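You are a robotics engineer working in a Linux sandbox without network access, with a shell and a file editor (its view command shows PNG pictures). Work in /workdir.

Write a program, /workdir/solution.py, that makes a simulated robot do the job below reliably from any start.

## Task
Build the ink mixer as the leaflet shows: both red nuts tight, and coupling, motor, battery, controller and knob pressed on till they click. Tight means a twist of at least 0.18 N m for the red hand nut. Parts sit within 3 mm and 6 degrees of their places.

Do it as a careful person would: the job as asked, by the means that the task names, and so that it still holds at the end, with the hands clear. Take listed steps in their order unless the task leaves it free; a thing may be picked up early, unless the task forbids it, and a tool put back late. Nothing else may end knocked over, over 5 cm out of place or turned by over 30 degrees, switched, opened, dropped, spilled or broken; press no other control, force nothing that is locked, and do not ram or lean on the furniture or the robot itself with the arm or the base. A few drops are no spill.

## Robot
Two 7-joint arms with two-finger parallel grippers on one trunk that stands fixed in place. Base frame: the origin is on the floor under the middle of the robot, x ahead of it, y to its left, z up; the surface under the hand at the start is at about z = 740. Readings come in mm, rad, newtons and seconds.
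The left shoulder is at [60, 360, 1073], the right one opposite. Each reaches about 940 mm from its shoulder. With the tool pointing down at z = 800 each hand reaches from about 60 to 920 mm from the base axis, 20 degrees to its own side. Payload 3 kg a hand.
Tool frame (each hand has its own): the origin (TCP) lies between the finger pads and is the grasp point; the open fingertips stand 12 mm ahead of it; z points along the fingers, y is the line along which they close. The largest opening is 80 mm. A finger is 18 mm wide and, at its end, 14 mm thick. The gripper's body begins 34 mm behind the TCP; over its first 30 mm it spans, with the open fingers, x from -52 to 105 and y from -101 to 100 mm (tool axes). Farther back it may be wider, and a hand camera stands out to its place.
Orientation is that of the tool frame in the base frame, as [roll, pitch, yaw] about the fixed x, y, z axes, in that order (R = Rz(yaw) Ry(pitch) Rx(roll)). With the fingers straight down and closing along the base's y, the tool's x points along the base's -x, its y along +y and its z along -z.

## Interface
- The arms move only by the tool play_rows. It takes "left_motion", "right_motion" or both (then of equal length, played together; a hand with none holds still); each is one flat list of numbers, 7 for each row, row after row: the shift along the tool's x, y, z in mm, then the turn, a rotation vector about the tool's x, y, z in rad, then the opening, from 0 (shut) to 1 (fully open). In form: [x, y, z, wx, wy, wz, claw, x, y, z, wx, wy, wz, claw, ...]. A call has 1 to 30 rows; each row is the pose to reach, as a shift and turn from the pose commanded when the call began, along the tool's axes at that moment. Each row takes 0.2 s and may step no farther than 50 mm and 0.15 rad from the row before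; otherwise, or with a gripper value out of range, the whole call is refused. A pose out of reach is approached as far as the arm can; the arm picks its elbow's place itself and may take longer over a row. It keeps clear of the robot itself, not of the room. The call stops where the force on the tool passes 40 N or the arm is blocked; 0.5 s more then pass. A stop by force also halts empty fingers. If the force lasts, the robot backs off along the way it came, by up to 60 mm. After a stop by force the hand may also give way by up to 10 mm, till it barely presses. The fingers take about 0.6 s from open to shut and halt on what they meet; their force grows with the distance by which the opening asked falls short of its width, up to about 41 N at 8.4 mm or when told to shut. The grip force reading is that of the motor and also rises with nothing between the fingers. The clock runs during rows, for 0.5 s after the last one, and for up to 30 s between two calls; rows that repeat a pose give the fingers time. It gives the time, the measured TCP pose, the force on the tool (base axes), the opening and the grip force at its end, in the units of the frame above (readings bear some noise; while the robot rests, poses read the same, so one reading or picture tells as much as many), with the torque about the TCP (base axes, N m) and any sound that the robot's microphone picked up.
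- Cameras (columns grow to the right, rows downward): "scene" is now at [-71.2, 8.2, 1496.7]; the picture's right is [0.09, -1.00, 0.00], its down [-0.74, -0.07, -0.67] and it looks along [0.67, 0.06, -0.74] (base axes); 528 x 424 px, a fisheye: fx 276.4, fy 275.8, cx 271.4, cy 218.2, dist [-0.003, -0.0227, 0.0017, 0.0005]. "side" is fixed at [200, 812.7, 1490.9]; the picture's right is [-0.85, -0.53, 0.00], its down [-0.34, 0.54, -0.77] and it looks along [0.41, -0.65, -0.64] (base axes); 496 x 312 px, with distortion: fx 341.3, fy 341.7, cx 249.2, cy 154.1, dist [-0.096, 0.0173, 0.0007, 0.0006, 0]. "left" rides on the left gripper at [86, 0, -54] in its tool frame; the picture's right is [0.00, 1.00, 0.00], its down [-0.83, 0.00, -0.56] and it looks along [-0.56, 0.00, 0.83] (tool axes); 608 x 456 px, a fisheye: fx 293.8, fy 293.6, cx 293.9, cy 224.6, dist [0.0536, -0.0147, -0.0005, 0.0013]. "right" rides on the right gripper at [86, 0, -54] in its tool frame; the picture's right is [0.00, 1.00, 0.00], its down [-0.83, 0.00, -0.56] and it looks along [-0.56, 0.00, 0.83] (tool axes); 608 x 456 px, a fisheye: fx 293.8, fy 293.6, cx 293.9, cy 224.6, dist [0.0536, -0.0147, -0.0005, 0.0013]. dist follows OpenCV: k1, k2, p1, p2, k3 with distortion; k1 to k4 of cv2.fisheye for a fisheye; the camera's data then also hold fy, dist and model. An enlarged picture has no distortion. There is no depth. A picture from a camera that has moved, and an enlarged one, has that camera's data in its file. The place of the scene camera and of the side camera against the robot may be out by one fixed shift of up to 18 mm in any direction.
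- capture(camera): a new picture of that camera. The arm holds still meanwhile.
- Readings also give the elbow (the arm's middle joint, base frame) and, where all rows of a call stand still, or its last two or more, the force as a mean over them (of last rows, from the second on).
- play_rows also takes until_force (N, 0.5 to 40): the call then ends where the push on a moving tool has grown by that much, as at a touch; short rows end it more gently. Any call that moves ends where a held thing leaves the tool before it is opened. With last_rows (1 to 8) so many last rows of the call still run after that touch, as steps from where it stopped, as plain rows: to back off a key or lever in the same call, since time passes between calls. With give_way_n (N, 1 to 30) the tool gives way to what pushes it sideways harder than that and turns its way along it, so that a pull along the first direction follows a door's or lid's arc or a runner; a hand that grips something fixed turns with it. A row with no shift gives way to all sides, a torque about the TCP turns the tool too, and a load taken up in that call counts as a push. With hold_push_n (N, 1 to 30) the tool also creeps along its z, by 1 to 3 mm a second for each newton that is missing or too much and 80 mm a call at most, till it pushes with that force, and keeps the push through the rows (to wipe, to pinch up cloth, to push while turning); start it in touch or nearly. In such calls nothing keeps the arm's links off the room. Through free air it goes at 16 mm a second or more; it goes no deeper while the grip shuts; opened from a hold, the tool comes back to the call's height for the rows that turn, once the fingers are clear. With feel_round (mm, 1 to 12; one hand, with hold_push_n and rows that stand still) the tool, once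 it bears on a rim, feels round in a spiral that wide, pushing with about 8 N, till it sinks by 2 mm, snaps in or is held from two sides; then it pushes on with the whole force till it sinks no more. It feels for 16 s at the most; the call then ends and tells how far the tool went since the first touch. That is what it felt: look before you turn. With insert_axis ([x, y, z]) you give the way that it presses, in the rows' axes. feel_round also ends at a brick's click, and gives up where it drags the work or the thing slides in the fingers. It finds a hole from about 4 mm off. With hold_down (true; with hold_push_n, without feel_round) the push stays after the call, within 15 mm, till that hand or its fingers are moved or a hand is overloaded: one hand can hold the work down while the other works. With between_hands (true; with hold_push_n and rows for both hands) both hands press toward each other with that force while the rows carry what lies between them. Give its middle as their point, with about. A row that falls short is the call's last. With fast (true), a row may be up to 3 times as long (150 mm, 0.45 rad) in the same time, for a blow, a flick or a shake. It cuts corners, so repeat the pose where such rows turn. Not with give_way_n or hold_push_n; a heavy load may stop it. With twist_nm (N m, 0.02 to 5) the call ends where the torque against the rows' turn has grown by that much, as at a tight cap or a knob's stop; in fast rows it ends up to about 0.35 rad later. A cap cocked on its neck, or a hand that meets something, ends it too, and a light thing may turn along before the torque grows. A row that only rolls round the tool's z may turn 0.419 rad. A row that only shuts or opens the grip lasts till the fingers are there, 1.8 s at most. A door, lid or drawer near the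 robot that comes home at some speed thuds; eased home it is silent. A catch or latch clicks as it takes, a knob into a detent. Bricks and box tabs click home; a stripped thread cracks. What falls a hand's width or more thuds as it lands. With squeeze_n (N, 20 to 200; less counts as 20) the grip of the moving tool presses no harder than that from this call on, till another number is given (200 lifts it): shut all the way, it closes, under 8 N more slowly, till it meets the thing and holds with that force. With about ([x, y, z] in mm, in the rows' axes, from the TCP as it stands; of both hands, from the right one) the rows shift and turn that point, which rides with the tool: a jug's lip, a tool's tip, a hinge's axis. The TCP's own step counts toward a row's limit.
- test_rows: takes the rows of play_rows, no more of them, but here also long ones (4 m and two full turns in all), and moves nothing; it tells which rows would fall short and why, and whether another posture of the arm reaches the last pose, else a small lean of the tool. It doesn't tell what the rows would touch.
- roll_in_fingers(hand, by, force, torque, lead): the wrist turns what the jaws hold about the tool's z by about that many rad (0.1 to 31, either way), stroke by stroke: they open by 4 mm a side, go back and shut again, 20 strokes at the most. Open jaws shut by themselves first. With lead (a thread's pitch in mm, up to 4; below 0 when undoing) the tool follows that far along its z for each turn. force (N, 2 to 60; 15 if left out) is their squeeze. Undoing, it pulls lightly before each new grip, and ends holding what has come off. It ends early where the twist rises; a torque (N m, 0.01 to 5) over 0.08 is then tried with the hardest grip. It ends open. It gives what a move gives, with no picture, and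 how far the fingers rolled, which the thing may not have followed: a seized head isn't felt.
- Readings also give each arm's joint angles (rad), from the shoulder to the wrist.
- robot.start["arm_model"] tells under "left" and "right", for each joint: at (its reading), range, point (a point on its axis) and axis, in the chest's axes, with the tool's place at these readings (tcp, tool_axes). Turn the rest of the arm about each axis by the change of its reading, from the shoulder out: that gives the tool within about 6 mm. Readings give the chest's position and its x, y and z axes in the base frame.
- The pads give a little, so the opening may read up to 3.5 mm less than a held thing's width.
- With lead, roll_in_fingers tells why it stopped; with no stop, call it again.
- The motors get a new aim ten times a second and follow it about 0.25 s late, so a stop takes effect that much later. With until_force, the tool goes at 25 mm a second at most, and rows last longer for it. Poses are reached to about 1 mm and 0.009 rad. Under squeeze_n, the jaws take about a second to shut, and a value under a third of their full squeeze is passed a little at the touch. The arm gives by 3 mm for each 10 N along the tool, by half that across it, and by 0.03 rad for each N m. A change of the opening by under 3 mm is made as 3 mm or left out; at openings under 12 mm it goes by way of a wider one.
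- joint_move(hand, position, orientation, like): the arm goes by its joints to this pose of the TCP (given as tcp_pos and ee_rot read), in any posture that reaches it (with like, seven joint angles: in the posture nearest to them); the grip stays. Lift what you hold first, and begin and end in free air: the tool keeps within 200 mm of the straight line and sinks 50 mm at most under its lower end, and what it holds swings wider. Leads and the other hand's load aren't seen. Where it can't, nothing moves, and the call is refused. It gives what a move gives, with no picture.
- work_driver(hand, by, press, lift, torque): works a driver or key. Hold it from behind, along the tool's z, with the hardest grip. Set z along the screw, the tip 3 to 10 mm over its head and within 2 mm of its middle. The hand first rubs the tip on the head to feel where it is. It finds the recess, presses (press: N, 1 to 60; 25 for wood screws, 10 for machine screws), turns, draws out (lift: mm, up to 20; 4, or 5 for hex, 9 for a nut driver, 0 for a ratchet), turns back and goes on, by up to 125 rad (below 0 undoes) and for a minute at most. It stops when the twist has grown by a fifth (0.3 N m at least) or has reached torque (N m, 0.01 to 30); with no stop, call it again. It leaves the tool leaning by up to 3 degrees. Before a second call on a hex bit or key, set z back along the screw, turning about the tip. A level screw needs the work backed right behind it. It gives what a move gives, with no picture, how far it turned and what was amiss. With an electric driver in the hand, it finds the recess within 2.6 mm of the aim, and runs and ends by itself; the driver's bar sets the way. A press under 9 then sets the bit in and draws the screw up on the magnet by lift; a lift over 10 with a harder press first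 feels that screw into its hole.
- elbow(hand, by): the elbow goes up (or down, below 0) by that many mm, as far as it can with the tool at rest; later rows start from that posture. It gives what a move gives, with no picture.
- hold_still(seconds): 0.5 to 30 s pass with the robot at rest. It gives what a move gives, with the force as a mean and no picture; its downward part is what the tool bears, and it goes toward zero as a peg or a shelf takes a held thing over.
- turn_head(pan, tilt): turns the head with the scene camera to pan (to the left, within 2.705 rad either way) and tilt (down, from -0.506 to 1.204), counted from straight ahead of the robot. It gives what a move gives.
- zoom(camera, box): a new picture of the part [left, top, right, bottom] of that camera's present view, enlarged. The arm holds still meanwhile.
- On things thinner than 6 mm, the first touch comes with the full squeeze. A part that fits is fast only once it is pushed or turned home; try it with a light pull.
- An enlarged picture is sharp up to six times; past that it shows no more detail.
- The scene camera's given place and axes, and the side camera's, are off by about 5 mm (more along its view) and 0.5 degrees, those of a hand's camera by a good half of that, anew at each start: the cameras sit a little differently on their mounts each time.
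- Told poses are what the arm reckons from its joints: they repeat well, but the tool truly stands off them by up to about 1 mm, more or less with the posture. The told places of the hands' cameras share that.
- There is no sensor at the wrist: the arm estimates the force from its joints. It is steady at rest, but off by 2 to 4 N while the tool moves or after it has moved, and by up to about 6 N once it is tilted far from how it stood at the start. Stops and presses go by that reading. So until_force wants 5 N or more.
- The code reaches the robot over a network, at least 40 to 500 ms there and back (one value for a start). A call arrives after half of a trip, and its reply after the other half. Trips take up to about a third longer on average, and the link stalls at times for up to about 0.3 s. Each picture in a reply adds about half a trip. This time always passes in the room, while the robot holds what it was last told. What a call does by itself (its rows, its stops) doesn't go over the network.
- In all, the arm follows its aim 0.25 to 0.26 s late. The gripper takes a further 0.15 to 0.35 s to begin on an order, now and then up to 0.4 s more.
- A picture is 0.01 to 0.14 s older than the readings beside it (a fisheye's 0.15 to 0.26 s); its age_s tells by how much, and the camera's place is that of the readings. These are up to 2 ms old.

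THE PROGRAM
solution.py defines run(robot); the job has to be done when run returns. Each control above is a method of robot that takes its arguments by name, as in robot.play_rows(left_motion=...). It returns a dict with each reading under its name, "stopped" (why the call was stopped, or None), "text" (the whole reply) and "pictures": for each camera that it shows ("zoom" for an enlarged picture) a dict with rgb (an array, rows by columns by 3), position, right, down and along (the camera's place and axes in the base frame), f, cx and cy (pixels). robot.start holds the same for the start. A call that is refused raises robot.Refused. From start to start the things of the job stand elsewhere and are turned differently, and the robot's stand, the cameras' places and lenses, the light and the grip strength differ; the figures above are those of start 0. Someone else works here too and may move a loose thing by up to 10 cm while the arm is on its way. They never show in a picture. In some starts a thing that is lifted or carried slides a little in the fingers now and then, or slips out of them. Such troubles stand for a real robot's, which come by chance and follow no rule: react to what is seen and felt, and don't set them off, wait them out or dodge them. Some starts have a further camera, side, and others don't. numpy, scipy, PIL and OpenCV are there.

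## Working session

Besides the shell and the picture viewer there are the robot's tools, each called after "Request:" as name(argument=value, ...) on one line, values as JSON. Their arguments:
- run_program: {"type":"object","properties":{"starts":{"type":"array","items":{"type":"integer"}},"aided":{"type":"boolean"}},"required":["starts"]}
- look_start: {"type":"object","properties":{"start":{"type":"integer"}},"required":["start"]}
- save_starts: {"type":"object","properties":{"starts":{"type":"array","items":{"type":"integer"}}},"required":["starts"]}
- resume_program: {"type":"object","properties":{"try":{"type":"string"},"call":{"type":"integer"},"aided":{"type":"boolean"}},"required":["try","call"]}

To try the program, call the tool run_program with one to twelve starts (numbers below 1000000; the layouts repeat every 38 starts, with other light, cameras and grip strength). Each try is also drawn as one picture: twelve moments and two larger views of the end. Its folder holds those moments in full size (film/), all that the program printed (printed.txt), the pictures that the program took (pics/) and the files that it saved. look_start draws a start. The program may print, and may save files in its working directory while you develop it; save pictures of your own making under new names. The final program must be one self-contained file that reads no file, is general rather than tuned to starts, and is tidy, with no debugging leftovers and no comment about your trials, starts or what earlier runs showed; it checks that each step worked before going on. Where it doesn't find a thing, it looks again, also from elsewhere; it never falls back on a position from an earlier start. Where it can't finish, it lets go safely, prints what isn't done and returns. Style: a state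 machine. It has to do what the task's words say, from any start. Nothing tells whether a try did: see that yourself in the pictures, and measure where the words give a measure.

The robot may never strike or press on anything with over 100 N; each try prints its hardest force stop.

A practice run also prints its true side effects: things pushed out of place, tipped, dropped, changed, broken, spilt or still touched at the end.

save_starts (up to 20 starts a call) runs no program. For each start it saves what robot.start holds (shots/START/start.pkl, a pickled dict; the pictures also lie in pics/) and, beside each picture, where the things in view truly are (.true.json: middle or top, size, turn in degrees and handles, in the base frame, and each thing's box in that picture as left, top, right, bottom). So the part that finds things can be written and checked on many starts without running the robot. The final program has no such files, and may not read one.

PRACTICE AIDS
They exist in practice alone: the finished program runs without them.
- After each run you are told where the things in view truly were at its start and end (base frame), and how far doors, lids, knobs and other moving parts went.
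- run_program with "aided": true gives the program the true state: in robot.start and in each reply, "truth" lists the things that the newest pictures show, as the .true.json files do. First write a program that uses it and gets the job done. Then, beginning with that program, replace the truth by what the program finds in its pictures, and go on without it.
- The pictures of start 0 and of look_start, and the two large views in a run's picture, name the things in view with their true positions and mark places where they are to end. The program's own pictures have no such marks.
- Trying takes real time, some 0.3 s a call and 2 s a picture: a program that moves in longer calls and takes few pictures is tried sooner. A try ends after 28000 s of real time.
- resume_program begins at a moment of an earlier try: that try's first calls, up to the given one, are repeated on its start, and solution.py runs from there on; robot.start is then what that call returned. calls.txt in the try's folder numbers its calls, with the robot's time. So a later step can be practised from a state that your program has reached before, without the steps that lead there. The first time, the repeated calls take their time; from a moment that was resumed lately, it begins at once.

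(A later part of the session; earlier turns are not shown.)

```bash
cd /workdir && cat src/50_job.py
```

```text
# ------------------------------------------------------------------ the job

class Builder:
    """The job as a state machine: each state does one thing and returns the next state."""

    def __init__(self, robot):
        self.link, self.steps = Link(robot), leaflet()
        self.bench = Bench([step.part for step in self.steps])
        self.planner = Planner(self.bench, [Arm(self.link, side) for side in ("left", "right")])
        self.scout = Scout(self.bench, self.planner)
        self.step = self.move = self.arm = self.hold = self.origin = self.shun = None
        self.staging = self.drawn = self.reviewed = False
        self.tries = Counter()

    def run(self):
        state = self.survey
        while state:
            state = state()

    @property
    def part(self):
        return self.step.part

    def count(self, what):
        """Counts one more try at something for this step."""
        self.tries[self.step, what] += 1
        return self.tries[self.step, what]

    def again(self, state, limit, otherwise=None):
        """A state once more, as long as this step has tries left for it."""
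        return state if self.count(state.__name__) <= limit else otherwise or self.give_up

    def seat(self, step, on="stand"):
        """The upright pose of a step's part on the stand, or on one of the parts before it."""
        thing, origin = next(((s.part, s.seat) for s in self.steps if s.name == on), (self.bench.stand, 0))
        keyed = thing if thing.kind.period > 6 else self.bench.stand
        return pose(place(thing.frame, step.seat - origin)) @ turn("z", heading(keyed.frame[:3, 0]))

    def done(self, step):
        """Whether a step's part was last seen in its place, and is fast there if it has to be."""
        seat, part = self.seat(step, step.socket), step.part
        error = local(seat, part.middle) - part.shape.centre
        askew = part.kind.angle(part.frame, seat) if part.kind.period > 3 else lean(part.frame)
        return length(error[:2]) < 2.6 and abs(error[2]) < 2.2 and askew < 0.09 and (step.fast or step.finish == "leave")

    # -------------------------------------------------------------- getting ready

    def survey(self):
        count = self.tries[None, "survey"]
        if not self.bench.read_survey(self.scout.survey((-40 * count, 50 * count))):
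            return self.again(self.survey, 2)
        return self.next_step

    def next_step(self):
        self.listen()
        self.step = self.shun = None
        if not self.drawn:
            return self.clear_lane
        left = [step for step in self.steps if not step.part.fitted] or [step for step in self.steps if step.shaken]
        if not left:
            return self.finish if self.reviewed else self.review
        self.step = left[0]
        return self.press_home if self.part.fitted else self.locate

    def in_the_way(self, points, margin):
        """The other steps whose loose parts lie near some points and may yet be moved, the nearest first."""
        near = {step: gaps(step.part.points, points).min() for step in self.steps
                if step.part in self.bench.loose() and step is not self.step and self.tries[step, "clear"] < 2}
        return sorted((step for step in near if near[step] < margin), key=near.get)

    def clear(self, step, points):
        """Turns to a step's part, to lay it down away from some points."""
        self.step, self.shun = step, points
        self.count("clear")
        return self.locate

    def clear_lane(self):
        """Takes away the parts that keep the stand from being drawn near, where that pays."""
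        tool = self.planner.hook()[1]
        if tool is not None:
            lane, gain = self.planner.lane(tool)
            steps = self.in_the_way(lane, 25)
            if steps and gain > 2 * len(steps):
                return self.clear(steps[0], lane)
        return self.draw_stand

    def draw_stand(self):
        """Slides the stand to where both arms reach it, with the fingers hooked in its ring."""
        (arm, tool), stand = self.planner.hook(), self.bench.stand
        shifts = () if tool is None else self.planner.stand_route(tool)[0]
        if len(shifts) < 4:
            return self.tune_cameras
        self.scout.call_up(arm)
        arm.travel(shift(z=120) @ tool, self.bench.relief(), opening=HOOK)
        seen = self.bench.track_mixer([arm.zoom(stand.points, 0)])
        if seen and arm.misses(shift(z=120) @ tool) < 6:
            hook = pose(place(stand.frame, RING), tool[:3, :3])
            if arm.move(shift(z=40) @ hook, pace=0.7) and arm.move(hook, until_force=10):
                arm.jaws(HOOK + 8)
                arm.jaws(HOOK + 15)
                before = arm.tool
                arm.play([pose(each) @ before for each in [*shifts[1:], shifts[-1], shifts[-1]]])
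                self.bench.shift_mixer(pose((arm.tool - before)[:3, 3] * (1, 1, 0)))
                arm.jaws(HOOK)
            arm.lift(hook[2, 3] + 120 - arm.tool[2, 3], rest=2)
            seen = self.bench.track_mixer([arm.zoom(stand.points, 10)], reaches=(8, 4, 2, 1), turns=np.linspace(-0.3, 0.3, 7))
        if not seen and not self.scout.find_mixer():
            return self.give_up
        if length(place(stand.frame, RING) - tool[:3, 3] - shifts[-1]) < 30:
            return self.tune_cameras
        self.planner.failed.append(tool)
        return self.again(self.draw_stand, 2, self.tune_cameras)

    def tune_cameras(self):
        self.drawn = self.scout.tune_cameras()
        if self.drawn:
            return self.next_step
        return self.again(self.draw_stand, 4) if self.scout.find_mixer() else self.give_up

    # -------------------------------------------------------------- fetching a part

    def locate(self):
        if self.part.frame is None or not self.scout.locate(self.part):
            return self.again(self.search, 8)
        self.part.fitted = self.done(self.step)
        return self.next_step if self.part.fitted else self.again(self.plan, 14)

    def search(self):
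        """Looks round the part's last place, and if that is no help, over the whole table."""
        part, count = self.part, self.tries[self.step, "search"]
        if part.frame is None or count % 3 == 0:
            pictures = self.scout.survey((-25 * (count % 4), 40 * (count % 3 - 1)))
        else:
            pictures = self.scout.look_round(part)
        if count == 5:
            part.not_at = []
        self.bench.review(part, pictures)
        return self.next_step

    def plan(self):
        """Finds a way to the part's seat, or else to a spot from where there will be one."""
        seat = self.seat(self.step, self.step.socket)
        self.move = self.planner.to_seat(self.step, seat) if self.shun is None else None
        self.staging = self.move is None
        if self.staging:
            self.move = self.planner.to_free_spot(self.part, seat, self.shun)
        if self.move:
            return self.pick
        return self.again(self.make_room, 4) if self.shun is None else self.next_step

    def make_room(self):
        """Turns to a loose neighbour of a part that can't be taken."""
        steps = self.in_the_way(self.part.points, 90)
        return self.clear(steps[0], self.part.points) if steps else self.again(self.search, 8)

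    def pick(self):
        part, move = self.part, self.move
        self.arm = arm = move.arm
        self.scout.call_up(arm)
        opening = move.grip.width + 2 * PICK_GAP
        if not arm.travel(shift(z=40) @ part.frame @ move.grasp, self.bench.relief(), opening=opening):
            return self.pick_failed
        seen = fit(part.shape, part.frame, [arm.zoom(part.points)], (3, 1.5, 0.8), (5, 5, 0.3, 0.003, 0.003, 0.02),
                   self.bench.others(part))
        if seen.share < 0.4:
            return self.pick_failed
        part.frame = self.origin = seen.frame
        grasp = part.frame @ move.grasp
        if not (arm.move(shift(z=12) @ grasp, until_force=10) and arm.move(grasp, rest=1, until_force=10)):
            return self.pick_failed
        error = inverse(arm.tool) @ grasp
        arm.jaws(0, squeeze_n=200)
        if abs(arm.width - move.grip.width + 1) > 3.5:
            arm.jaws(opening)
            return self.pick_failed
        self.hold = shift(error[0, 3], 0, error[2, 3]) @ turn("y", vector_of(error)[1]) @ inverse(move.grasp)
        if self.step.finish == "screw" and length((part.frame - self.seat(self.step))[:2, 3]) < 4:
            return self.unscrew
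        arm.lift(20, pace=0.5)
        return self.set_down if self.staging else self.carry

    def pick_failed(self):
        self.planner.failed.append(self.part.frame @ self.move.grasp)
        self.arm.lift(40, pace=0.5)
        return self.locate if self.count("pick") % 2 else self.again(self.search, 8)

    def unscrew(self):
        """Takes a nut that sits badly off its post again."""
        for _ in range(5):
            if self.link.call("roll_in_fingers", hand=self.arm.side, by=-31, lead=-LEAD, force=40)["stopped"]:
                break
        self.arm.jaws(0)
        return self.carry if self.arm.lift(20, pace=0.1, until_force=15) else self.release

    # -------------------------------------------------------------- carrying a part

    @property
    def holding(self):
        return self.arm.width > self.move.grip.width / 2

    def tool_for(self, frame):
        return frame @ inverse(self.hold)

    def bring(self, frame):
        """Carries the held part to a pose in free air. Tells whether it got there."""
        load = place(self.hold, self.part.shape.points)
        return self.holding and self.arm.travel(self.tool_for(frame), self.bench.relief(self.part), load) and self.holding

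    def measure_hold(self, picture):
        """Refits the part in the fingers, where it may have slid or swung. Tells whether it was seen there."""
        tool, fits = self.arm.tool, []
        for slide in (0, 5, 10, 16):
            for angle in (0, -0.2, 0.2):
                seen = fit(self.part.shape, shift(z=-slide) @ tool @ turn("y", angle) @ self.hold, [picture], (4, 2, 1, 0.7),
                           (1.5, 0.15, 1.5, 0.004, 0.03, 0.004), axes=tool[:3, :3])
                fits.append((seen.evidence - (3 + 0.02 * seen.extent) * bool(slide or angle), seen))
        seen = max(fits, key=lambda each: each[0])[1]
        if seen.share > 0.35:
            self.hold = inverse(tool) @ seen.frame
        self.part.frame = tool @ self.hold
        return seen.share > 0.35

    def let_go(self):
        self.part.frame = self.arm.tool @ self.hold
        self.arm.jaws(self.move.grip.width + 2 * RELEASE_GAP)
        self.hold = None
        self.arm.lift(30, pace=0.5)

    def lay(self, goal):
        """Lays the held part down by feel. Tells whether it could."""
        arm = self.arm
        if not self.bring(shift(z=25) @ goal):
            return False
        self.measure_hold(arm.zoom(place(arm.tool @ self.hold, self.part.shape.points)))
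        if arm.move(self.tool_for(shift(z=5) @ goal), until_force=8):
            arm.move(self.tool_for(shift(z=-4) @ goal), pace=0.05, until_force=5)
        self.let_go()
        self.part.frame = goal
        return True

    def set_down(self):
        return self.next_step if self.lay(self.move.goal) else self.put_back

    def put_back(self):
        """Gives up this hold: the part goes back to where it lay, unless it has slipped out."""
        if self.holding:
            self.planner.failed.append(self.move.goal @ self.move.grasp)
            if self.lay(self.origin):
                return self.locate
        return self.again(self.put_back, 6) if self.holding else self.dropped

    def dropped(self):
        below = self.arm.tool[:3, 3]
        self.part.frame, self.hold = shift(*below[:2], self.bench.relief(self.part).at(below)), None
        return self.again(self.search, 8)

    # -------------------------------------------------------------- fitting a part

    def goal(self, on):
        """The step's seat on a thing, turned as the held part will come."""
        seat, period = self.seat(self.step, on), self.part.kind.period
        spin = heading((inverse(seat) @ self.move.goal)[:3, 0])
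        return seat @ turn("z", period * round(spin / period) if period > 3 else spin)

    def rim(self):
        """How far above its seat the part can first touch something."""
        return -self.bench.relief(self.part).grown(4).room(self.goal(self.step.guide)[None], self.part.shape.skin)[0]

    def carry(self):
        """Brings the part over its place and measures both in one picture."""
        arm, part, step = self.arm, self.part, self.step
        heights = [self.rim() + 14]
        if step.seat[2] + heights[0] < 90:
            heights.insert(0, 135 - step.seat[2])
        for height in heights:
            if not self.bring(shift(z=height) @ self.goal(step.guide)):
                return self.put_back
            held = place(arm.tool @ self.hold, part.shape.points)
            picture = arm.zoom(np.vstack([held, held - 40 * UP]), 25)
            if not self.measure_hold(picture):
                return self.put_back
            if not self.bench.track_mixer([picture], [(part.shape, part.frame)]):
                return self.find_mixer
        end = self.tool_for(shift(z=step.drop) @ self.goal(step.socket))
        return self.insert if self.planner.allows(arm, end, part, arm.width + RELEASE_GAP) else self.put_back

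    def find_mixer(self):
        if self.hold is not None and not self.lay(self.origin):
            return self.put_back
        return self.again(self.locate, 6) if self.scout.find_mixer() else self.give_up

    def lower(self, goal, slack):
        """Lowers the part to a goal, feeling for the way where it catches. Tells whether it got there."""
        arm = self.arm
        for feels_left in (2, 1, 0):
            arm.move(self.tool_for(shift(z=-1) @ goal), until_force=7)
            if (arm.tool @ self.hold - goal)[2, 3] < slack:
                return True
            if not feels_left or not self.holding:
                return False
            arm.push(10, feel_round=4)
            goal = shift(*(arm.tool @ self.hold - goal)[:2, 3]) @ goal

    def insert(self):
        arm, step, rim = self.arm, self.step, self.rim()
        entry = self.goal(step.guide)
        slack = dict(leave=3 + step.drop, screw=rim - 1.5, press=rim - 2)[step.finish]
        self.listen()
        step.fast = False
        arm.move(self.tool_for(shift(z=rim + 4) @ entry), pace=0.1, rest=1, until_force=10)
        entered = step.guide == step.socket or self.lower(shift(z=rim - 14) @ entry, 3)
        if entered and self.lower(self.goal(step.socket), slack):
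            return dict(leave=self.release, screw=self.screw, press=self.press)[step.finish]
        if not self.holding:
            return self.release
        arm.lift(max(rim + 10 - (arm.tool @ self.hold - entry)[2, 3], 10), pace=0.2)
        return self.carry if self.count("insert") % 3 else self.put_back

    def screw(self):
        """Turns the nut till the twist tells that it is tight, asking for a little less where the pads slip."""
        for torque in (0.3, 0.3, 0.3, 0.29, 0.26, 0.23):
            stopped = self.link.call("roll_in_fingers", hand=self.arm.side, by=31, lead=LEAD, torque=torque)["stopped"]
            self.step.fast = "torque" in (stopped or "")
            if self.step.fast:
                break
        return self.release

    def listen(self, step=None):
        """Takes in the sounds heard so far: a click is a step's own, a pop may have been any pressed part."""
        for sound in self.link.sounds:
            if step:
                step.fast = sound != "pop"
            for each in self.steps:
                each.shaken |= sound == "pop" and each.finish == "press" and each.part.fitted
        self.link.sounds = []

    def bear_down(self):
        """Presses straight down till the part clicks, the second time harder."""
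        for force in (30, 35):
            self.arm.lift(-24, pace=0.03, until_force=force)
            self.listen(self.step)
            if self.step.fast:
                break

    def press(self):
        self.bear_down()
        return self.release

    def release(self):
        self.let_go()
        self.part.frame = self.goal(self.step.socket)
        return self.check

    def check(self):
        step, part = self.step, self.part
        found = self.scout.inspect(self.arm, part)
        if found is None:
            return self.again(self.check, 3) if self.scout.find_mixer() else self.give_up
        if found.share < (0.3 if step.fast else 0.4):
            part.fitted = False
            return self.locate
        part.frame, off = found.frame, (found.frame - self.seat(step, step.socket))[:3, 3]
        part.fitted = self.done(step)
        if part.fitted:
            return self.next_step
        if step.finish != "screw" and length(off[:2]) < 3 and off[2] < 10 and lean(part.frame) < 0.15:
            return self.again(self.press_home, 2, self.locate)
        return self.locate

    def press_home(self):
        """Presses on a part from above with the fingertips: lightly, unless it has to click."""
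        self.step.shaken = False
        self.arm, tool = self.planner.press_point(self.part)
        if tool is None:
            return self.next_step if self.part.fitted else self.locate
        self.scout.call_up(self.arm)
        if self.arm.travel(shift(z=8) @ tool, self.bench.relief(), opening=HOOK):
            self.arm.lift(-16, pace=0.1, until_force=8)
            if self.step.finish == "press":
                self.bear_down()
            self.arm.lift(30, pace=0.5)
        return self.check

    # -------------------------------------------------------------- ending

    def review(self):
        """Looks over the finished mixer. A part on top that isn't seen in its place is looked at again."""
        self.reviewed, motor = True, next(step.part for step in self.steps if step.name == "motor")
        pictures = self.scout.tour(self.planner.nearest(motor.middle), motor, 3, 200, 60)
        self.bench.track_mixer(pictures)
        for step in self.steps:
            if step.finish != "leave" and step.name != "coupling":
                part = step.part
                seen = appraise(part.kind, part.frame, pictures, self.bench.others(part), reaches=(2, 1))
                part.fitted = seen.views < 0.8 or seen.share > 0.4 and length((seen.frame - part.frame)[:3, 3]) < 2.5
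        return self.next_step

    def give_up(self):
        if self.hold is not None and self.holding:
            self.lay(self.origin)
        print("Not done:", ", ".join(step.name for step in self.steps if not step.part.fitted))
        return self.finish

    def finish(self):
        self.scout.call_up(None)
        return None


def run(robot):
    Builder(robot).run()
```

```bash
cd /workdir && cat dev/mk.sh dev/bk.sh dev/hook.py dev/sum.py dev/lg.sh dev/ed.py dev/rec.py dev/b6.py dev/r5.py
```

```text
#!/bin/bash
# dev/mk.sh [run call [stop-after-part]]: build solution.py with the hook, resuming from a snapshot
cd /workdir; dev/bk.sh dev/hook.py
if [ -n "$2" ]; then sed -i "s/^RESUME = None  #R/RESUME = ('$1', $2)/" solution.py; fi
if [ -n "$3" ]; then sed -i "s/^STOP = None/STOP = '$3'/" solution.py; fi
python3 -c "import ast;ast.parse(open('solution.py').read())"
sed -i 's/^def run(robot):$/def run(robot):/' solution.py
#!/bin/bash
# keep a copy of the sources, then build
d=/workdir/bak/$(date +%d_%H%M%S); mkdir -p $d; cp /workdir/src/*.py $d/; cat /workdir/src/*.py $@ > /workdir/solution.py


# ---- development hook (never part of the final program)
import pickle, time, os, types
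RESUME = None  #R
_STD = ("time:", "left_", "right_", "chest", "head pan", "left joints", "right joints")
_n = [0]
import builtins
def _log(*a, **k):
    with open('log.txt', 'a') as f: builtins.print(*a, file=f)
_pics = []
_call = Link.call
def _r(a, k=1): return np.round(np.asarray(a, float), k).tolist()
import re
def _short(t): return re.sub(r"; the commanded pose[^|]*", "", t.replace("the force on the tool changed by as much as was asked", "TOUCH")).replace("stopped in row", "row")
def _logged(self, control, **kw):
    before = self.reply
    r = _call(self, control, **kw); _n[0] += 1
    extra = [l for l in r["text"].splitlines() if l.strip() and not l.startswith(_STD + ("stops so far",))]
    opts = {k: v for k, v in kw.items() if not k.endswith("motion") and k != "insert_axis"}
    side = kw.get("hand") or ("left" if "left_motion" in kw else "right")
    if r["stopped"] == "refused": _log("     REFUSED", control, r["text"][:200])
    if control not in ("zoom", "capture") and (opts or r["stopped"] or extra):
        _log("     #%d %s %s at %s F%s w%.1f %s" % (_n[0], side[0], " ".join("%s=%s" % (k[:5], v) for k, v in opts.items()), _r(r[side + "_tcp_pos"]), _r(r[side + "_ft_force"], 0), r[side + "_gripper_width"], _short(" | ".join(extra))[:420]))
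    if control not in ("zoom", "capture"): _post.append((_n[0], control, side, r[side + "_joint angles"], r[side + "_elbow"], r[side + "_tcp_pos"], r[side + "_ee_rot"]))
    return r
_post = []
Link.call = _logged
_pinit = Picture.__init__
def _pi(self, data, camera, blinds=()):
    _pinit(self, data, camera, blinds); self.n = _n[0]; self.raw = {k: v for k, v in data.items() if k != "rgb"}
Picture.__init__ = _pi
def _fs(f): return "%s L%.1f sh%.2f ev%.0f sc%.2f" % (_r(f.frame[:3, 3]), np.degrees(lean(f.frame)), f.share, f.evidence, f.score) if f.frame is not None else "-"
_recs = []
def _bench(B): return dict(clutter=B.clutter, top=B.top, stand=B.stand.frame, fix=[(t.name, t.frame) for t in B.fixtures], parts=[{k: v for k, v in p.__dict__.items() if k not in ("kind", "shape")} for p in B.parts])
def _pp(P): return [dict(n=p.n, raw=p.raw, mount=p.camera.mount, grey=p.camera.grey, blinds=[f for _, f in p.blinds]) for p in P]
def _wrap(cls, name, show, pics):
    f = getattr(cls, name)
    def g(self, *a, **k):
        B = self if isinstance(self, Bench) else self.bench
        rec = dict(what=name, n=_n[0], bench=_bench(B), pics=_pp(pics(a)))
        before = {id(t): t.frame for t in B.things()}; before["hold"] = getattr(self, "hold", None)
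        if a and isinstance(a[0], Thing): rec["part"] = B.parts.index(a[0])
        if name == "measure_hold": rec.update(part=B.parts.index(self.part), hold=self.hold, tool=self.arm.tool)
        k7[0] = "turns" in k
        r = f(self, *a, **k); rec["after"] = _bench(B); _recs.append(rec)
        if name == "recognise": rec["best"] = r[0].frame
        _log("    ", name, [p["n"] for p in rec["pics"]], show(self, a, r, before)); return r
    setattr(cls, name, g)
_fit = fit; _last = [None]
def fit(*a, **k):
    _last[0] = _fit(*a, **k); _lasts.append(_last[0]); del _lasts[:-7]; return _last[0]
_lasts, k7 = [], [False]
_wrap(Bench, "recognise", lambda s, a, r, b: _fs(r[0]) + " rival " + _fs(r[1]), lambda a: a[1])
_wrap(Bench, "track_mixer", lambda s, a, r, b: "%s sh%.2f d%s rot%s" % (r, max(f.share for f in _lasts[-7 if len(_lasts) > 6 and k7[0] else -1:]), _r((s.stand.frame - b[id(s.stand)])[:3, 3]), _r(1000 * vector_of(s.stand.frame @ inverse(b[id(s.stand)])), 0)), lambda a: a[0])
_wrap(Builder, "measure_hold", lambda s, a, r, b: "%s sh%.2f d%s rot%s" % (r, _fit(s.part.shape, s.part.frame, a[:1], (0.7,)).share, _r(place(s.hold, s.part.shape.centre) - place(b["hold"], s.part.shape.centre)), _r(1000 * vector_of(s.hold @ inverse(b["hold"])), 0)), lambda a: a[:1])
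_seen = [None]; _inspect = Scout.inspect
def _insp(self, *a):
    _seen[0] = _inspect(self, *a); return _seen[0]
Scout.inspect = _insp
_travel = Arm.travel
def _trav(self, target, *a, **k):
    r = _travel(self, target, *a, **k)
    if not r: _log("     TRAVEL SHORT", self.side, "miss %.0f" % self.misses(target), "to", _r(target[:3, 3], 0), "tilt %.0f" % tilt_of(target), "joints", _r(self.reading("joint angles"), 2))
    return r
Arm.travel = _trav
_wrap(Bench, "tune", lambda s, a, r, b: "%s sh%.2f d%s" % (r, _last[0].share, _r((s.stand.frame - b[id(s.stand)])[:3, 3])), lambda a: a[1])
_wrap(Bench, "review", lambda s, a, r, b: "", lambda a: a[1])
_wrap(Bench, "read_survey", lambda s, a, r, b: r, lambda a: a[0])
def _snap(J, state):
    return dict(state=state.__name__, n=_n[0], bench=_bench(J.bench), arms=[(a.camera.mount, a.camera.grey, a.opening) for a in J.planner.arms],
                step=J.steps.index(J.step) if J.step else None, part=J.steps.index(J.step) if J.step else None, tries={(J.steps.index(s) if s else None, k): v for (s, k), v in J.tries.items()}, shun=J.shun, drawn=J.drawn, hold=J.hold, staging=J.staging, origin=J.origin, reviewed=J.reviewed, flags=[(s.fast, s.shaken) for s in J.steps], failed=list(J.planner.failed),
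                arm=J.planner.arms.index(J.arm) if J.arm else None,
                move=J.move and (J.planner.arms.index(J.move.arm), J.move.grasp, J.move.grip.__dict__, J.move.goal))
def _restore(J, s):
    B, d, A = J.bench, s["bench"], J.planner.arms
    B.clutter, B.top, B.stand.frame = d["clutter"], d["top"], d["stand"]; B.fixtures = [Thing(*t) for t in d["fix"]]
    for p, v in zip(B.parts, d["parts"]): p.__dict__.update(v)
    for a, v in zip(A, s["arms"]): a.camera.mount, a.camera.grey, a.opening = v
    J.step = None if s["step"] is None else J.steps[s["step"]]; J.shun, J.drawn = s.get("shun"), s.get("drawn", s["step"] is not None)
    J.tries, J.hold, J.staging = Counter({(None if k[0] is None else J.steps[k[0]], k[1]): v for k, v in s["tries"].items() if isinstance(k, tuple)}), s["hold"], s["staging"]; J.arm = None if s["arm"] is None else A[s["arm"]]
    J.origin, J.reviewed, J.planner.failed = s.get("origin"), s.get("reviewed", False), s.get("failed", [])
    for t, v in zip(J.steps, s.get("flags", [(t.part.fitted, False) for t in J.steps])): t.fast, t.shaken = v
    if s["move"]: J.move = Move(A[s["move"][0]], s["move"][1], types.SimpleNamespace(**s["move"][2]), s["move"][3])
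    _n[0] = s["n"]
    return getattr(J, s["state"])
def run(robot):
    first, snaps = robot.start, []
    if RESUME:
        saved = pickle.load(open("/workdir/runs/%s/dev.pkl" % RESUME[0], "rb")); first = saved["first"]
        J = Builder(types.SimpleNamespace(start=first)); J.link.robot, J.link.reply = robot, robot.start
        snaps = [s for s in saved["snaps"] if s["n"] <= RESUME[1]]
        s = [s for s in snaps if s["n"] == RESUME[1]][0]; state = _restore(J, s); snaps = [s for s in snaps if s["n"] < RESUME[1]]
    else:
        J = Builder(robot); state = J.survey
    try:
        while state:
            snaps.append(_snap(J, state)); name = state.__name__
            if name == "next_step" and STOP and J.step and J.step.name == STOP: break
            _log("[%d] t%.0f %s %s" % (_n[0], J.link.reply["time"], name, J.part.name if J.step else ""), flush=True)
            state = state()
            if name == "plan" and not J.move: _log("     NO PLAN")
            if name == "plan" and J.move:
                m = J.move; T = J.part.frame @ m.grasp; E = m.goal @ m.grasp
                _log("     %s %s w%d z%.0f tilt %.0f->%.0f lean %.0f->%.0f to %s" % ("STAGE" if J.staging else "SEAT", m.arm.side, m.grip.width, m.grasp[2, 3], tilt_of(T) * np.sign(T[2, 0]), tilt_of(E) * np.sign(E[2, 0]), np.degrees(lean(J.part.frame)), np.degrees(lean(m.goal)), _r(m.goal[:2, 3], 0)))
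            if name == "check" and J.step.part.frame is not None:
                _log("     seat error", _r(local(J.seat(J.step, J.step.socket), J.step.part.frame[:3, 3])), _fs(_seen[0]) if _seen[0] else None, "fast" * J.step.fast)
            if name in ("survey", "search"):
                _log("     found", " ".join("%s%s" % (p.name[:3], "?" if p.frame is None else "(%.0f,%.0f L%.0f)" % (*p.middle[:2], np.degrees(lean(p.frame)))) for p in J.bench.parts if not p.fitted))
            if name in ("survey", "tune_cameras"):
                _log("     mounts", [(_r(a.camera.mount[:3, 3]), _r(1000 * vector_of(a.camera.mount), 0)) for a in J.planner.arms], "stand", _r(J.bench.stand.frame[:3, 3]))
    finally:
        pickle.dump(dict(first={k: v for k, v in first.items()}, snaps=snaps, recs=_recs, post=_post), open("dev.pkl", "wb"))
STOP = None
"""sum.py RUN...: states in short and whatever was out of the ordinary"""
import sys,glob,re
for pat in sys.argv[1:]:
  for run in sorted(glob.glob(f'/workdir/runs/{pat}*')):
    try: L=open(run+'/log.txt').read().splitlines()
    except FileNotFoundError: print(run,'no log'); continue
    out=[]; cur=''; n=0
    for l in L:
        m=re.match(r'\[(\d+)\] t(\d+) (\w+) ?(\w*)',l)
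        if m:
            n,t,s,p=m.groups()
            if s=='locate' and p!=cur: cur=p; out.append(f'{p[:4]}@{n}')
            if s=='set_down': out.append('S')
            elif s not in('locate','plan','pick','carry','insert','release','check','next_step','press','screw','survey','tune_cameras','review','clear_lane'): out.append(f'{s.upper()}@{n}')
            if s=='carry' and last=='insert': out.append(f'RETRY@{n}')
            if s=='locate' and last=='check': out.append(f'BAD@{n}')
            last=s; continue
        if 'feel_=' in l: out.append('f')
        if 'TRAVEL SHORT' in l: out.append('short'+re.search(r'miss (\d+)',l)[1])
        for key,tag in(('leant on','LEANT'),('REFUSED','REFUSED'),('NO PLAN','NOPLAN'),('left the tool','SLIP'),('blocked','BLOCKED'),('passed its limit','FORCE'),('out of reach','REACH'),('like=','UNTWIST')):
            if key in l: out.append(tag)
        m=re.search(r'heard: ([^|]*)',l)
        if m and m[1].strip()!='snap': out.append('heard:'+m[1].strip())
        m=re.search(r'measure_hold.* d\[(.*?)\] rot\[(.*?)\]',l)
        if m:
            d=max(abs(float(x)) for x in m[1].split(',')); r=max(abs(float(x)) for x in m[2].split(','))
            if d>2.5 or r>60: out.append(f'slid{d:.0f}/{r:.0f}')
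        if re.search(r'(measure_hold|track_mixer|tune ).*False',l): out.append(l.split()[0][:5]+'False')
    err=open(run+'/printed.txt').read().strip().splitlines()[-1:] 
    print(run.split('/')[-1],f't{t}',' '.join(out),err or '')
#!/bin/bash
# lg.sh RUN FROM TO : the log between two call numbers, in short
awk -v a=$2 -v b=$3 'match($0,/^\[[0-9]+\]/){n=substr($0,2,RLENGTH-2)+0} n>=a && n<b' /workdir/runs/$1/log.txt | grep -v "until=10 at [^|]*w[0-9.]* $\|squee\|by=[0-9.]* at\|\] t[0-9]* \(plan\|pick\|release\|next_step\)" | sed 's/ (left hand)//;s/ (right hand)//;s/the twist at the wrist rose to the torque asked for/TWIST/;s/the \(left\|right\) tool went since the first touch/went/;s/hand=[a-z]* //;s/it sank and bears again, or is held from two sides/SANK/;s/^ *//' | cut -c1-${4:-190}
def sub(p,a,b):
    p='/workdir/'+p; s=open(p).read(); assert s.count(a)==1,(p,a[:80],s.count(a)); open(p,'w').write(s.replace(a,b))
def between(p,a,b,new):
    p='/workdir/'+p; s=open(p).read(); assert s.count(a)==1,(p,a,s.count(a)); i=s.index(a); j=s.index(b,i+1) if b else len(s); open(p,'w').write(s[:i]+new+s[j:])
from viz import *
import functools
@functools.lru_cache(None)
def index(run):
    return [(f, json.load(open(f))) for f in sorted(glob.glob(f'/workdir/runs/{run}/pics/*.json')) if not f.endswith('true.json')]
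def dev(run): return pickle.load(open(f'/workdir/runs/{run}/dev.pkl','rb'))
def picture(run, p, camera=None):
    raw=p['raw']
    f=min(index(run), key=lambda e: np.abs(np.array(e[1]['position'])-raw['position']).sum()+abs(e[1]['f']-raw['f'])+abs(e[1]['cx']-raw['cx'])+100*abs(e[1].get('age_s',0)-raw.get('age_s',0)))[0]
    if camera is None:
        camera=Camera(); camera.mount,camera.grey=p['mount'],p['grey']
    pic=Picture({**raw,'rgb':np.array(Image.open(f[:-5]+'.png').convert('RGB'))},camera,list(zip((FINGER,FINGER,PALM),p['blinds'])))
    pic.n=p['n']; return pic
def bench_of(d):
    parts=[Thing(p['name']) for p in d['parts']]
    for p,v in zip(parts,d['parts']): p.__dict__.update(v)
    B=Bench(parts); B.clutter,B.top,B.stand.frame=d['clutter'],d['top'],d['stand']; B.fixtures=[Thing(*t) for t in d['fix']]
    return B
def r1(a,k=1): return np.round(np.asarray(a,float),k).tolist()
import types
def job(run,n=None,state=None,part=None):
    """A Builder restored from a snapshot, without a robot."""
    d=dev(run); J=Builder(types.SimpleNamespace(start=d['first']))
    s=[s for s in d['snaps'] if (n is None or s['n']==n) and (state is None or s['state']==state) and (part is None or s['part'] is not None and s['bench']['parts'][s['part']]['name']==part)][0]
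    B,b,A=J.bench,s['bench'],J.planner.arms
    B.clutter,B.top,B.stand.frame=b['clutter'],b['top'],b['stand']; B.fixtures=[Thing(*t) for t in b['fix']]
    for p,v in zip(B.parts,b['parts']): p.__dict__.update(v)
    for a,v in zip(A,s['arms']): a.camera.mount,a.camera.grey,a.opening=v
    J.step=None if s['step'] is None else J.steps[s['step']]; J.shun=s.get('shun'); J.planner.failed=s.get('failed',[])
    J.hold=s['hold']; J.arm=None if s['arm'] is None else A[s['arm']]
    if s['move']: J.move=Move(A[s['move'][0]],s['move'][1],types.SimpleNamespace(**s['move'][2]),s['move'][3])
    return J
def topview(B,extra=()):
    h=B.relief().heights; im=cv2.applyColorMap((np.clip((h-740)/130,0,1)**.5*255).astype('uint8'),cv2.COLORMAP_TURBO)[...,::-1].copy(); im[~B.top]//=3
    for P in extra:
        for x,y in zip(*Relief.cells(np.asarray(P))): cv2.circle(im,(int(y),int(x)),1,(255,255,255),-1)
    return im[::-1,::-1][60:,80:]
def shots(run,ns,size=300,half=None,bare=True,key='after'):
    """Crops of the recorded pictures at some call numbers, with the part's fit."""
    ims=[]
    for r in dev(run)['recs']:
        if r['n'] in ns and 'part' in r:
            B=bench_of(r[key]); p=B.parts[r['part']]; fr=r.get('best',p.frame)
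            for q in r['pics']:
                pic=picture(run,q); c=(place(fr,p.shape.centre),half or p.shape.radius*1.25)
                if bare: ims.append(draw(pic,[],size,c))
                ims.append(draw(pic,[(p.shape,fr)],size,c))
    return ims
from rec import *
for run in sys.argv[1:]:
    d=dev(run); r=[r for r in d['recs'] if r['what']=='read_survey'][0]
    cams={}; P=[picture(run,q,cams.setdefault(i//6,Camera())) for i,q in enumerate(r['pics'])]
    A=d['snaps'][1]['arms']
    for i in (0,1): cams[i].mount,cams[i].grey=A[i][:2]
    B=bench_of(r['after']); B.fixtures=[]
    for p in B.parts: p.frame=None
    kind=KINDS['board']; stances=np.array([turn("z", a) for a in np.radians(np.arange(-12, 13, 1.5))])
    F=[]
    for group in places(kind, search(kind, stances, B.spots(24, B.stand), 4, P), 2, 290):
        F.append(max((appraise(kind, e[0], P, B.others(), reaches=(8, 4, 1.5), freedom=ON_TABLE) for e in places(kind, group, 4, 8)), key=lambda e: e.share))
    fin=[a[0] for a in d['snaps'][-1]['arms']]
    err=lambda: [r1(cams[i].mount[:3,3]-fin[i][:3,3]) for i in (0,1)]
    e0=err(); fr=calibrate([(B.stand.shape,B.stand.frame)]+[(kind.shape,f.frame) for f in F],P,(8,5,3,1.5))
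    print(run[4:],e0,'->',err(),['%.2f>%.2f'%(f.share,fit(kind.shape,g,P,(1.5,),ON_TABLE).share) for f,g in zip(F,fr[1:])],[r1(g[:2,3],0) for g in fr[1:]],flush=True)
from rec import *
run,n=sys.argv[1],int(sys.argv[2])
r=[r for r in dev(run)['recs'] if r['n']==n and r['what']=='recognise'][0]
B=bench_of(r['bench']); part=B.parts[r['part']]; P=[picture(run,q) for q in r['pics']]
kind=part.kind
print('prior',r1(part.frame[:3,3]),np.degrees([lean(part.frame),heading(part.frame[:3,0])]).round(), [(f.name,r1(f.middle)) for f in B.fixtures])
spots=B.spots(18,part); spots=spots[length((spots-part.middle)[:,:2])<26]; print(spots.tolist())
g=search(kind,kind.stances(kind.rests,4),spots,3,P)
for f in g[:6]: print(r1(f[:3,3]),np.degrees([lean(f),heading(f[:3,0])]).round())
for f in identify(kind,g,5,P,B.others(part),reaches=(5,2.5,1.2,.7)): print('fit',r1(f.frame[:3,3]),np.degrees([lean(f.frame),heading(f.frame[:3,0])]).round(),'%.2f %.0f'%(f.share,f.evidence))
for f in B.recognise(part,P): print('res',r1(f.frame[:3,3]),np.degrees([lean(f.frame),heading(f.frame[:3,0])]).round(),'%.2f %.0f'%(f.share,f.evidence))
```

```bash
cd /workdir && grep -n "nut" runs/026_start132/log.txt | head -30; python3 dev/sum.py 026; cat dev/nut1.py; cat dev/e20.py; ls runs | tail -5
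```

```text
4:     found bea(808,510 L1) pad(879,365 L0) lid(847,257 L1) spa(720,336 L0) spa(816,365 L0) bri(856,-200 L0) bus(683,418 L4) nut(588,-91 L3) nut(663,-336 L3) cou(673,542 L92) mot(557,193 L90) bat(840,-345 L88) con(734,-203 L2) kno(530,-193 L2)
91:     found pad(879,365 L0) lid(847,257 L1) spa(720,336 L0) spa(816,365 L0) bri(856,-200 L0) bus(683,418 L4) nut(588,-91 L3) nut(663,-336 L3) cou(673,542 L92) mot(520,-330 L6) bat(840,-345 L88) con(734,-203 L2) kno(530,-193 L2)
208:     found bus(665,365 L3) nut(588,-91 L3) nut(663,-336 L3) cou(673,542 L92) mot(520,-330 L6) bat(840,-345 L88) con(734,-203 L2) kno(530,-193 L2)
230:[325] t858 locate nut
232:[332] t878 plan nut
234:[332] t878 pick nut
238:[339] t893 carry nut
241:[342] t898 insert nut
244:[344] t902 screw nut
251:[350] t936 release nut
252:[352] t939 check nut
255:[356] t950 locate nut
257:[362] t970 plan nut
259:[362] t970 pick nut
263:[370] t992 set_down nut
266:[371] t997 put_back nut
267:[371] t997 dropped nut
268:[371] t997 search nut
271:     found nut? nut(663,-336 L3) cou(673,542 L92) mot(520,-330 L6) bat(840,-345 L88) con(734,-203 L2) kno(530,-193 L2)
272:[383] t1036 next_step nut
273:[383] t1036 locate nut
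274:[383] t1036 search nut
276:     found nut? nut(663,-336 L3) cou(673,542 L92) mot(523,-334 L0) bat(840,-345 L88) con(734,-203 L2) kno(530,-193 L2)
277:[409] t1097 next_step nut
278:[409] t1097 locate nut
279:[409] t1097 search nut
282:     found nut? nut(663,-336 L3) cou(673,542 L92) mot(523,-334 L0) bat(840,-345 L88) con(734,-203 L2) kno(530,-193 L2)
283:[438] t1170 next_step nut
284:[438] t1170 locate nut
285:[438] t1170 search nut
026_start119 t1777 DRAW_STAND@27 beak@58 padd@90 lid@111 spac@134 S brid@196 f bush@221 SLIP PUT_BACK@232 DROPPED@232 SEARCH@232 nut@263 coup@316 moto@338 S batt@383 S PICK_FAILED@416 SEARCH@425 S SLIP short460 PUT_BACK@466 DROPPED@466 SEARCH@466 S cont@532 knob@561 FINISH@594 
026_start122 t1951 nut@27 S DRAW_STAND@47 FORCE DRAW_STAND@58 FORCE DRAW_STAND@68 FORCE beak@95 padd@127 lid@149 spac@173 slid18/184 f f brid@223 S slid7/164 S SEARCH@268 bush@298 nut@320 coup@381 short7 PICK_FAILED@387 short7 PICK_FAILED@395 SEARCH@396 moto@432 S batt@478 SEARCH@486 S f f cont@542 S knob@600 f FINISH@642 
026_start125 t1728 DRAW_STAND@27 beak@57 f padd@91 lid@113 spac@140 f brid@185 bush@207 nut@231 S REACH coup@306 moto@330 S batt@370 S f cont@420 knob@448 FINISH@482 
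026_start126 t1430 DRAW_STAND@27 beak@58 padd@88 lid@109 spac@135 brid@179 bush@201 nut@224 coup@276 moto@298 S batt@344 S cont@387 knob@418 f FINISH@455 
026_start130 t1661 DRAW_STAND@27 FORCE DRAW_STAND@39 beak@68 padd@102 lid@125 spac@149 f brid@193 bush@215 nut@237 f S coup@318 moto@340 SEARCH@345 S batt@395 S slid8/172 cont@439 S knob@494 PICK_FAILED@503 PICK_FAILED@513 SEARCH@514 PICK_FAILED@533 FINISH@566 
026_start132 t1512 moto@27 S REACH REFUSED short291 PUT_BACK@44 UNTWIST S DRAW_STAND@80 beak@112 padd@141 SLIP short413 PUT_BACK@153 DROPPED@153 SEARCH@153 lid@184 spac@207 f brid@255 bush@279 SLIP heard:thud short249 PUT_BACK@294 DROPPED@294 SEARCH@294 nut@325 BAD@356 S SLIP heard:thud short119 PUT_BACK@371 DROPPED@371 SEARCH@371 heard:thud, thud SEARCH@383 SEARCH@409 SEARCH@438 SEARCH@465 SEARCH@492 SEARCH@519 SEARCH@548 GIVE_UP@575 FINISH@575 ['Not done: nut, nut, coupling, motor, battery, controller, knob']
from rec import *
import re
for run in sorted(glob.glob('/workdir/runs/02[3-9]*')+glob.glob('/workdir/runs/0[3-9]*')):
    run=run.split('/')[-1]
    try: d=dev(run)
    except FileNotFoundError: continue
    L=open(f'/workdir/runs/{run}/log.txt').read()
    post={p[0]:p for p in d['post']}
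    for s in d['snaps']:
        if s['state']=='screw':
            B=bench_of(s['bench']); p=post[s['n']]; T=pose(p[5],Rotation.from_euler('xyz',p[6]).as_matrix()); F=T@s['hold']
            x=POST*(-1 if s['part']==7 else 1); seat=place(B.stand.frame,np.array([x,0,112.]))
            m=re.findall(r'#%d .*?(fingers rolled.*)'%(s['n']+1),L)
            mh=[l for l in L[:L.index('[%d] t'%s['n'])].splitlines() if 'measure_hold' in l][-1]
            print(run[4:],s['n'],'foot',r1(F[:3,3]-seat),'lean%.1f'%np.degrees(lean(F)),'stand z%.1f'%(seat[2]-852),'tool z %.1f'%T[2,3],mh[mh.index('sh'):],m[0][15:75])

def _pull(self, frames, **o):
    if len(frames) > 4 and self.opening == HOOK + 15 and not o:
        start = self.tool; fr = [start] + frames; fine = []
        for a, b in zip(fr, fr[1:]): fine += [pose(a[:3, 3] + (b - a)[:3, 3] * s, a[:3, :3]) for s in (1 / 3, 2 / 3, 1)]
        _log("  start", _r(start[:3, 3]), _r(self.reading("ft_force")), self.width, self.reading("gripper_force"), "x", _r(start[:3, 0], 2), "z", _r(start[:3, 2], 2))
        cmd = start
        for i in range(0, len(fine), 3):
            steps = inverse(cmd) @ np.array(fine[i:i + 3]); cmd = fine[i:i + 3][-1]
            rows = np.c_[steps[:, :3, 3], vector_of(steps), np.full(len(steps), self.opening / WIDE)]
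            r = self.link.call("play_rows", **{f"{self.side}_motion": rows.ravel().tolist()})
            _log("  lag", _r((self.tool - cmd)[:3, 3]), "F", _r(self.reading("ft_force")), "M", _r(self.reading("moment"), 2), self.width, r["stopped"])
            if r["stopped"]: return False
        return True
    return _play(self, frames, **o)
_play = Arm.play; Arm.play = _pull
Builder.tune_cameras = lambda self: None
026_start125
026_start126
026_start130
026_start132
027_start122
```

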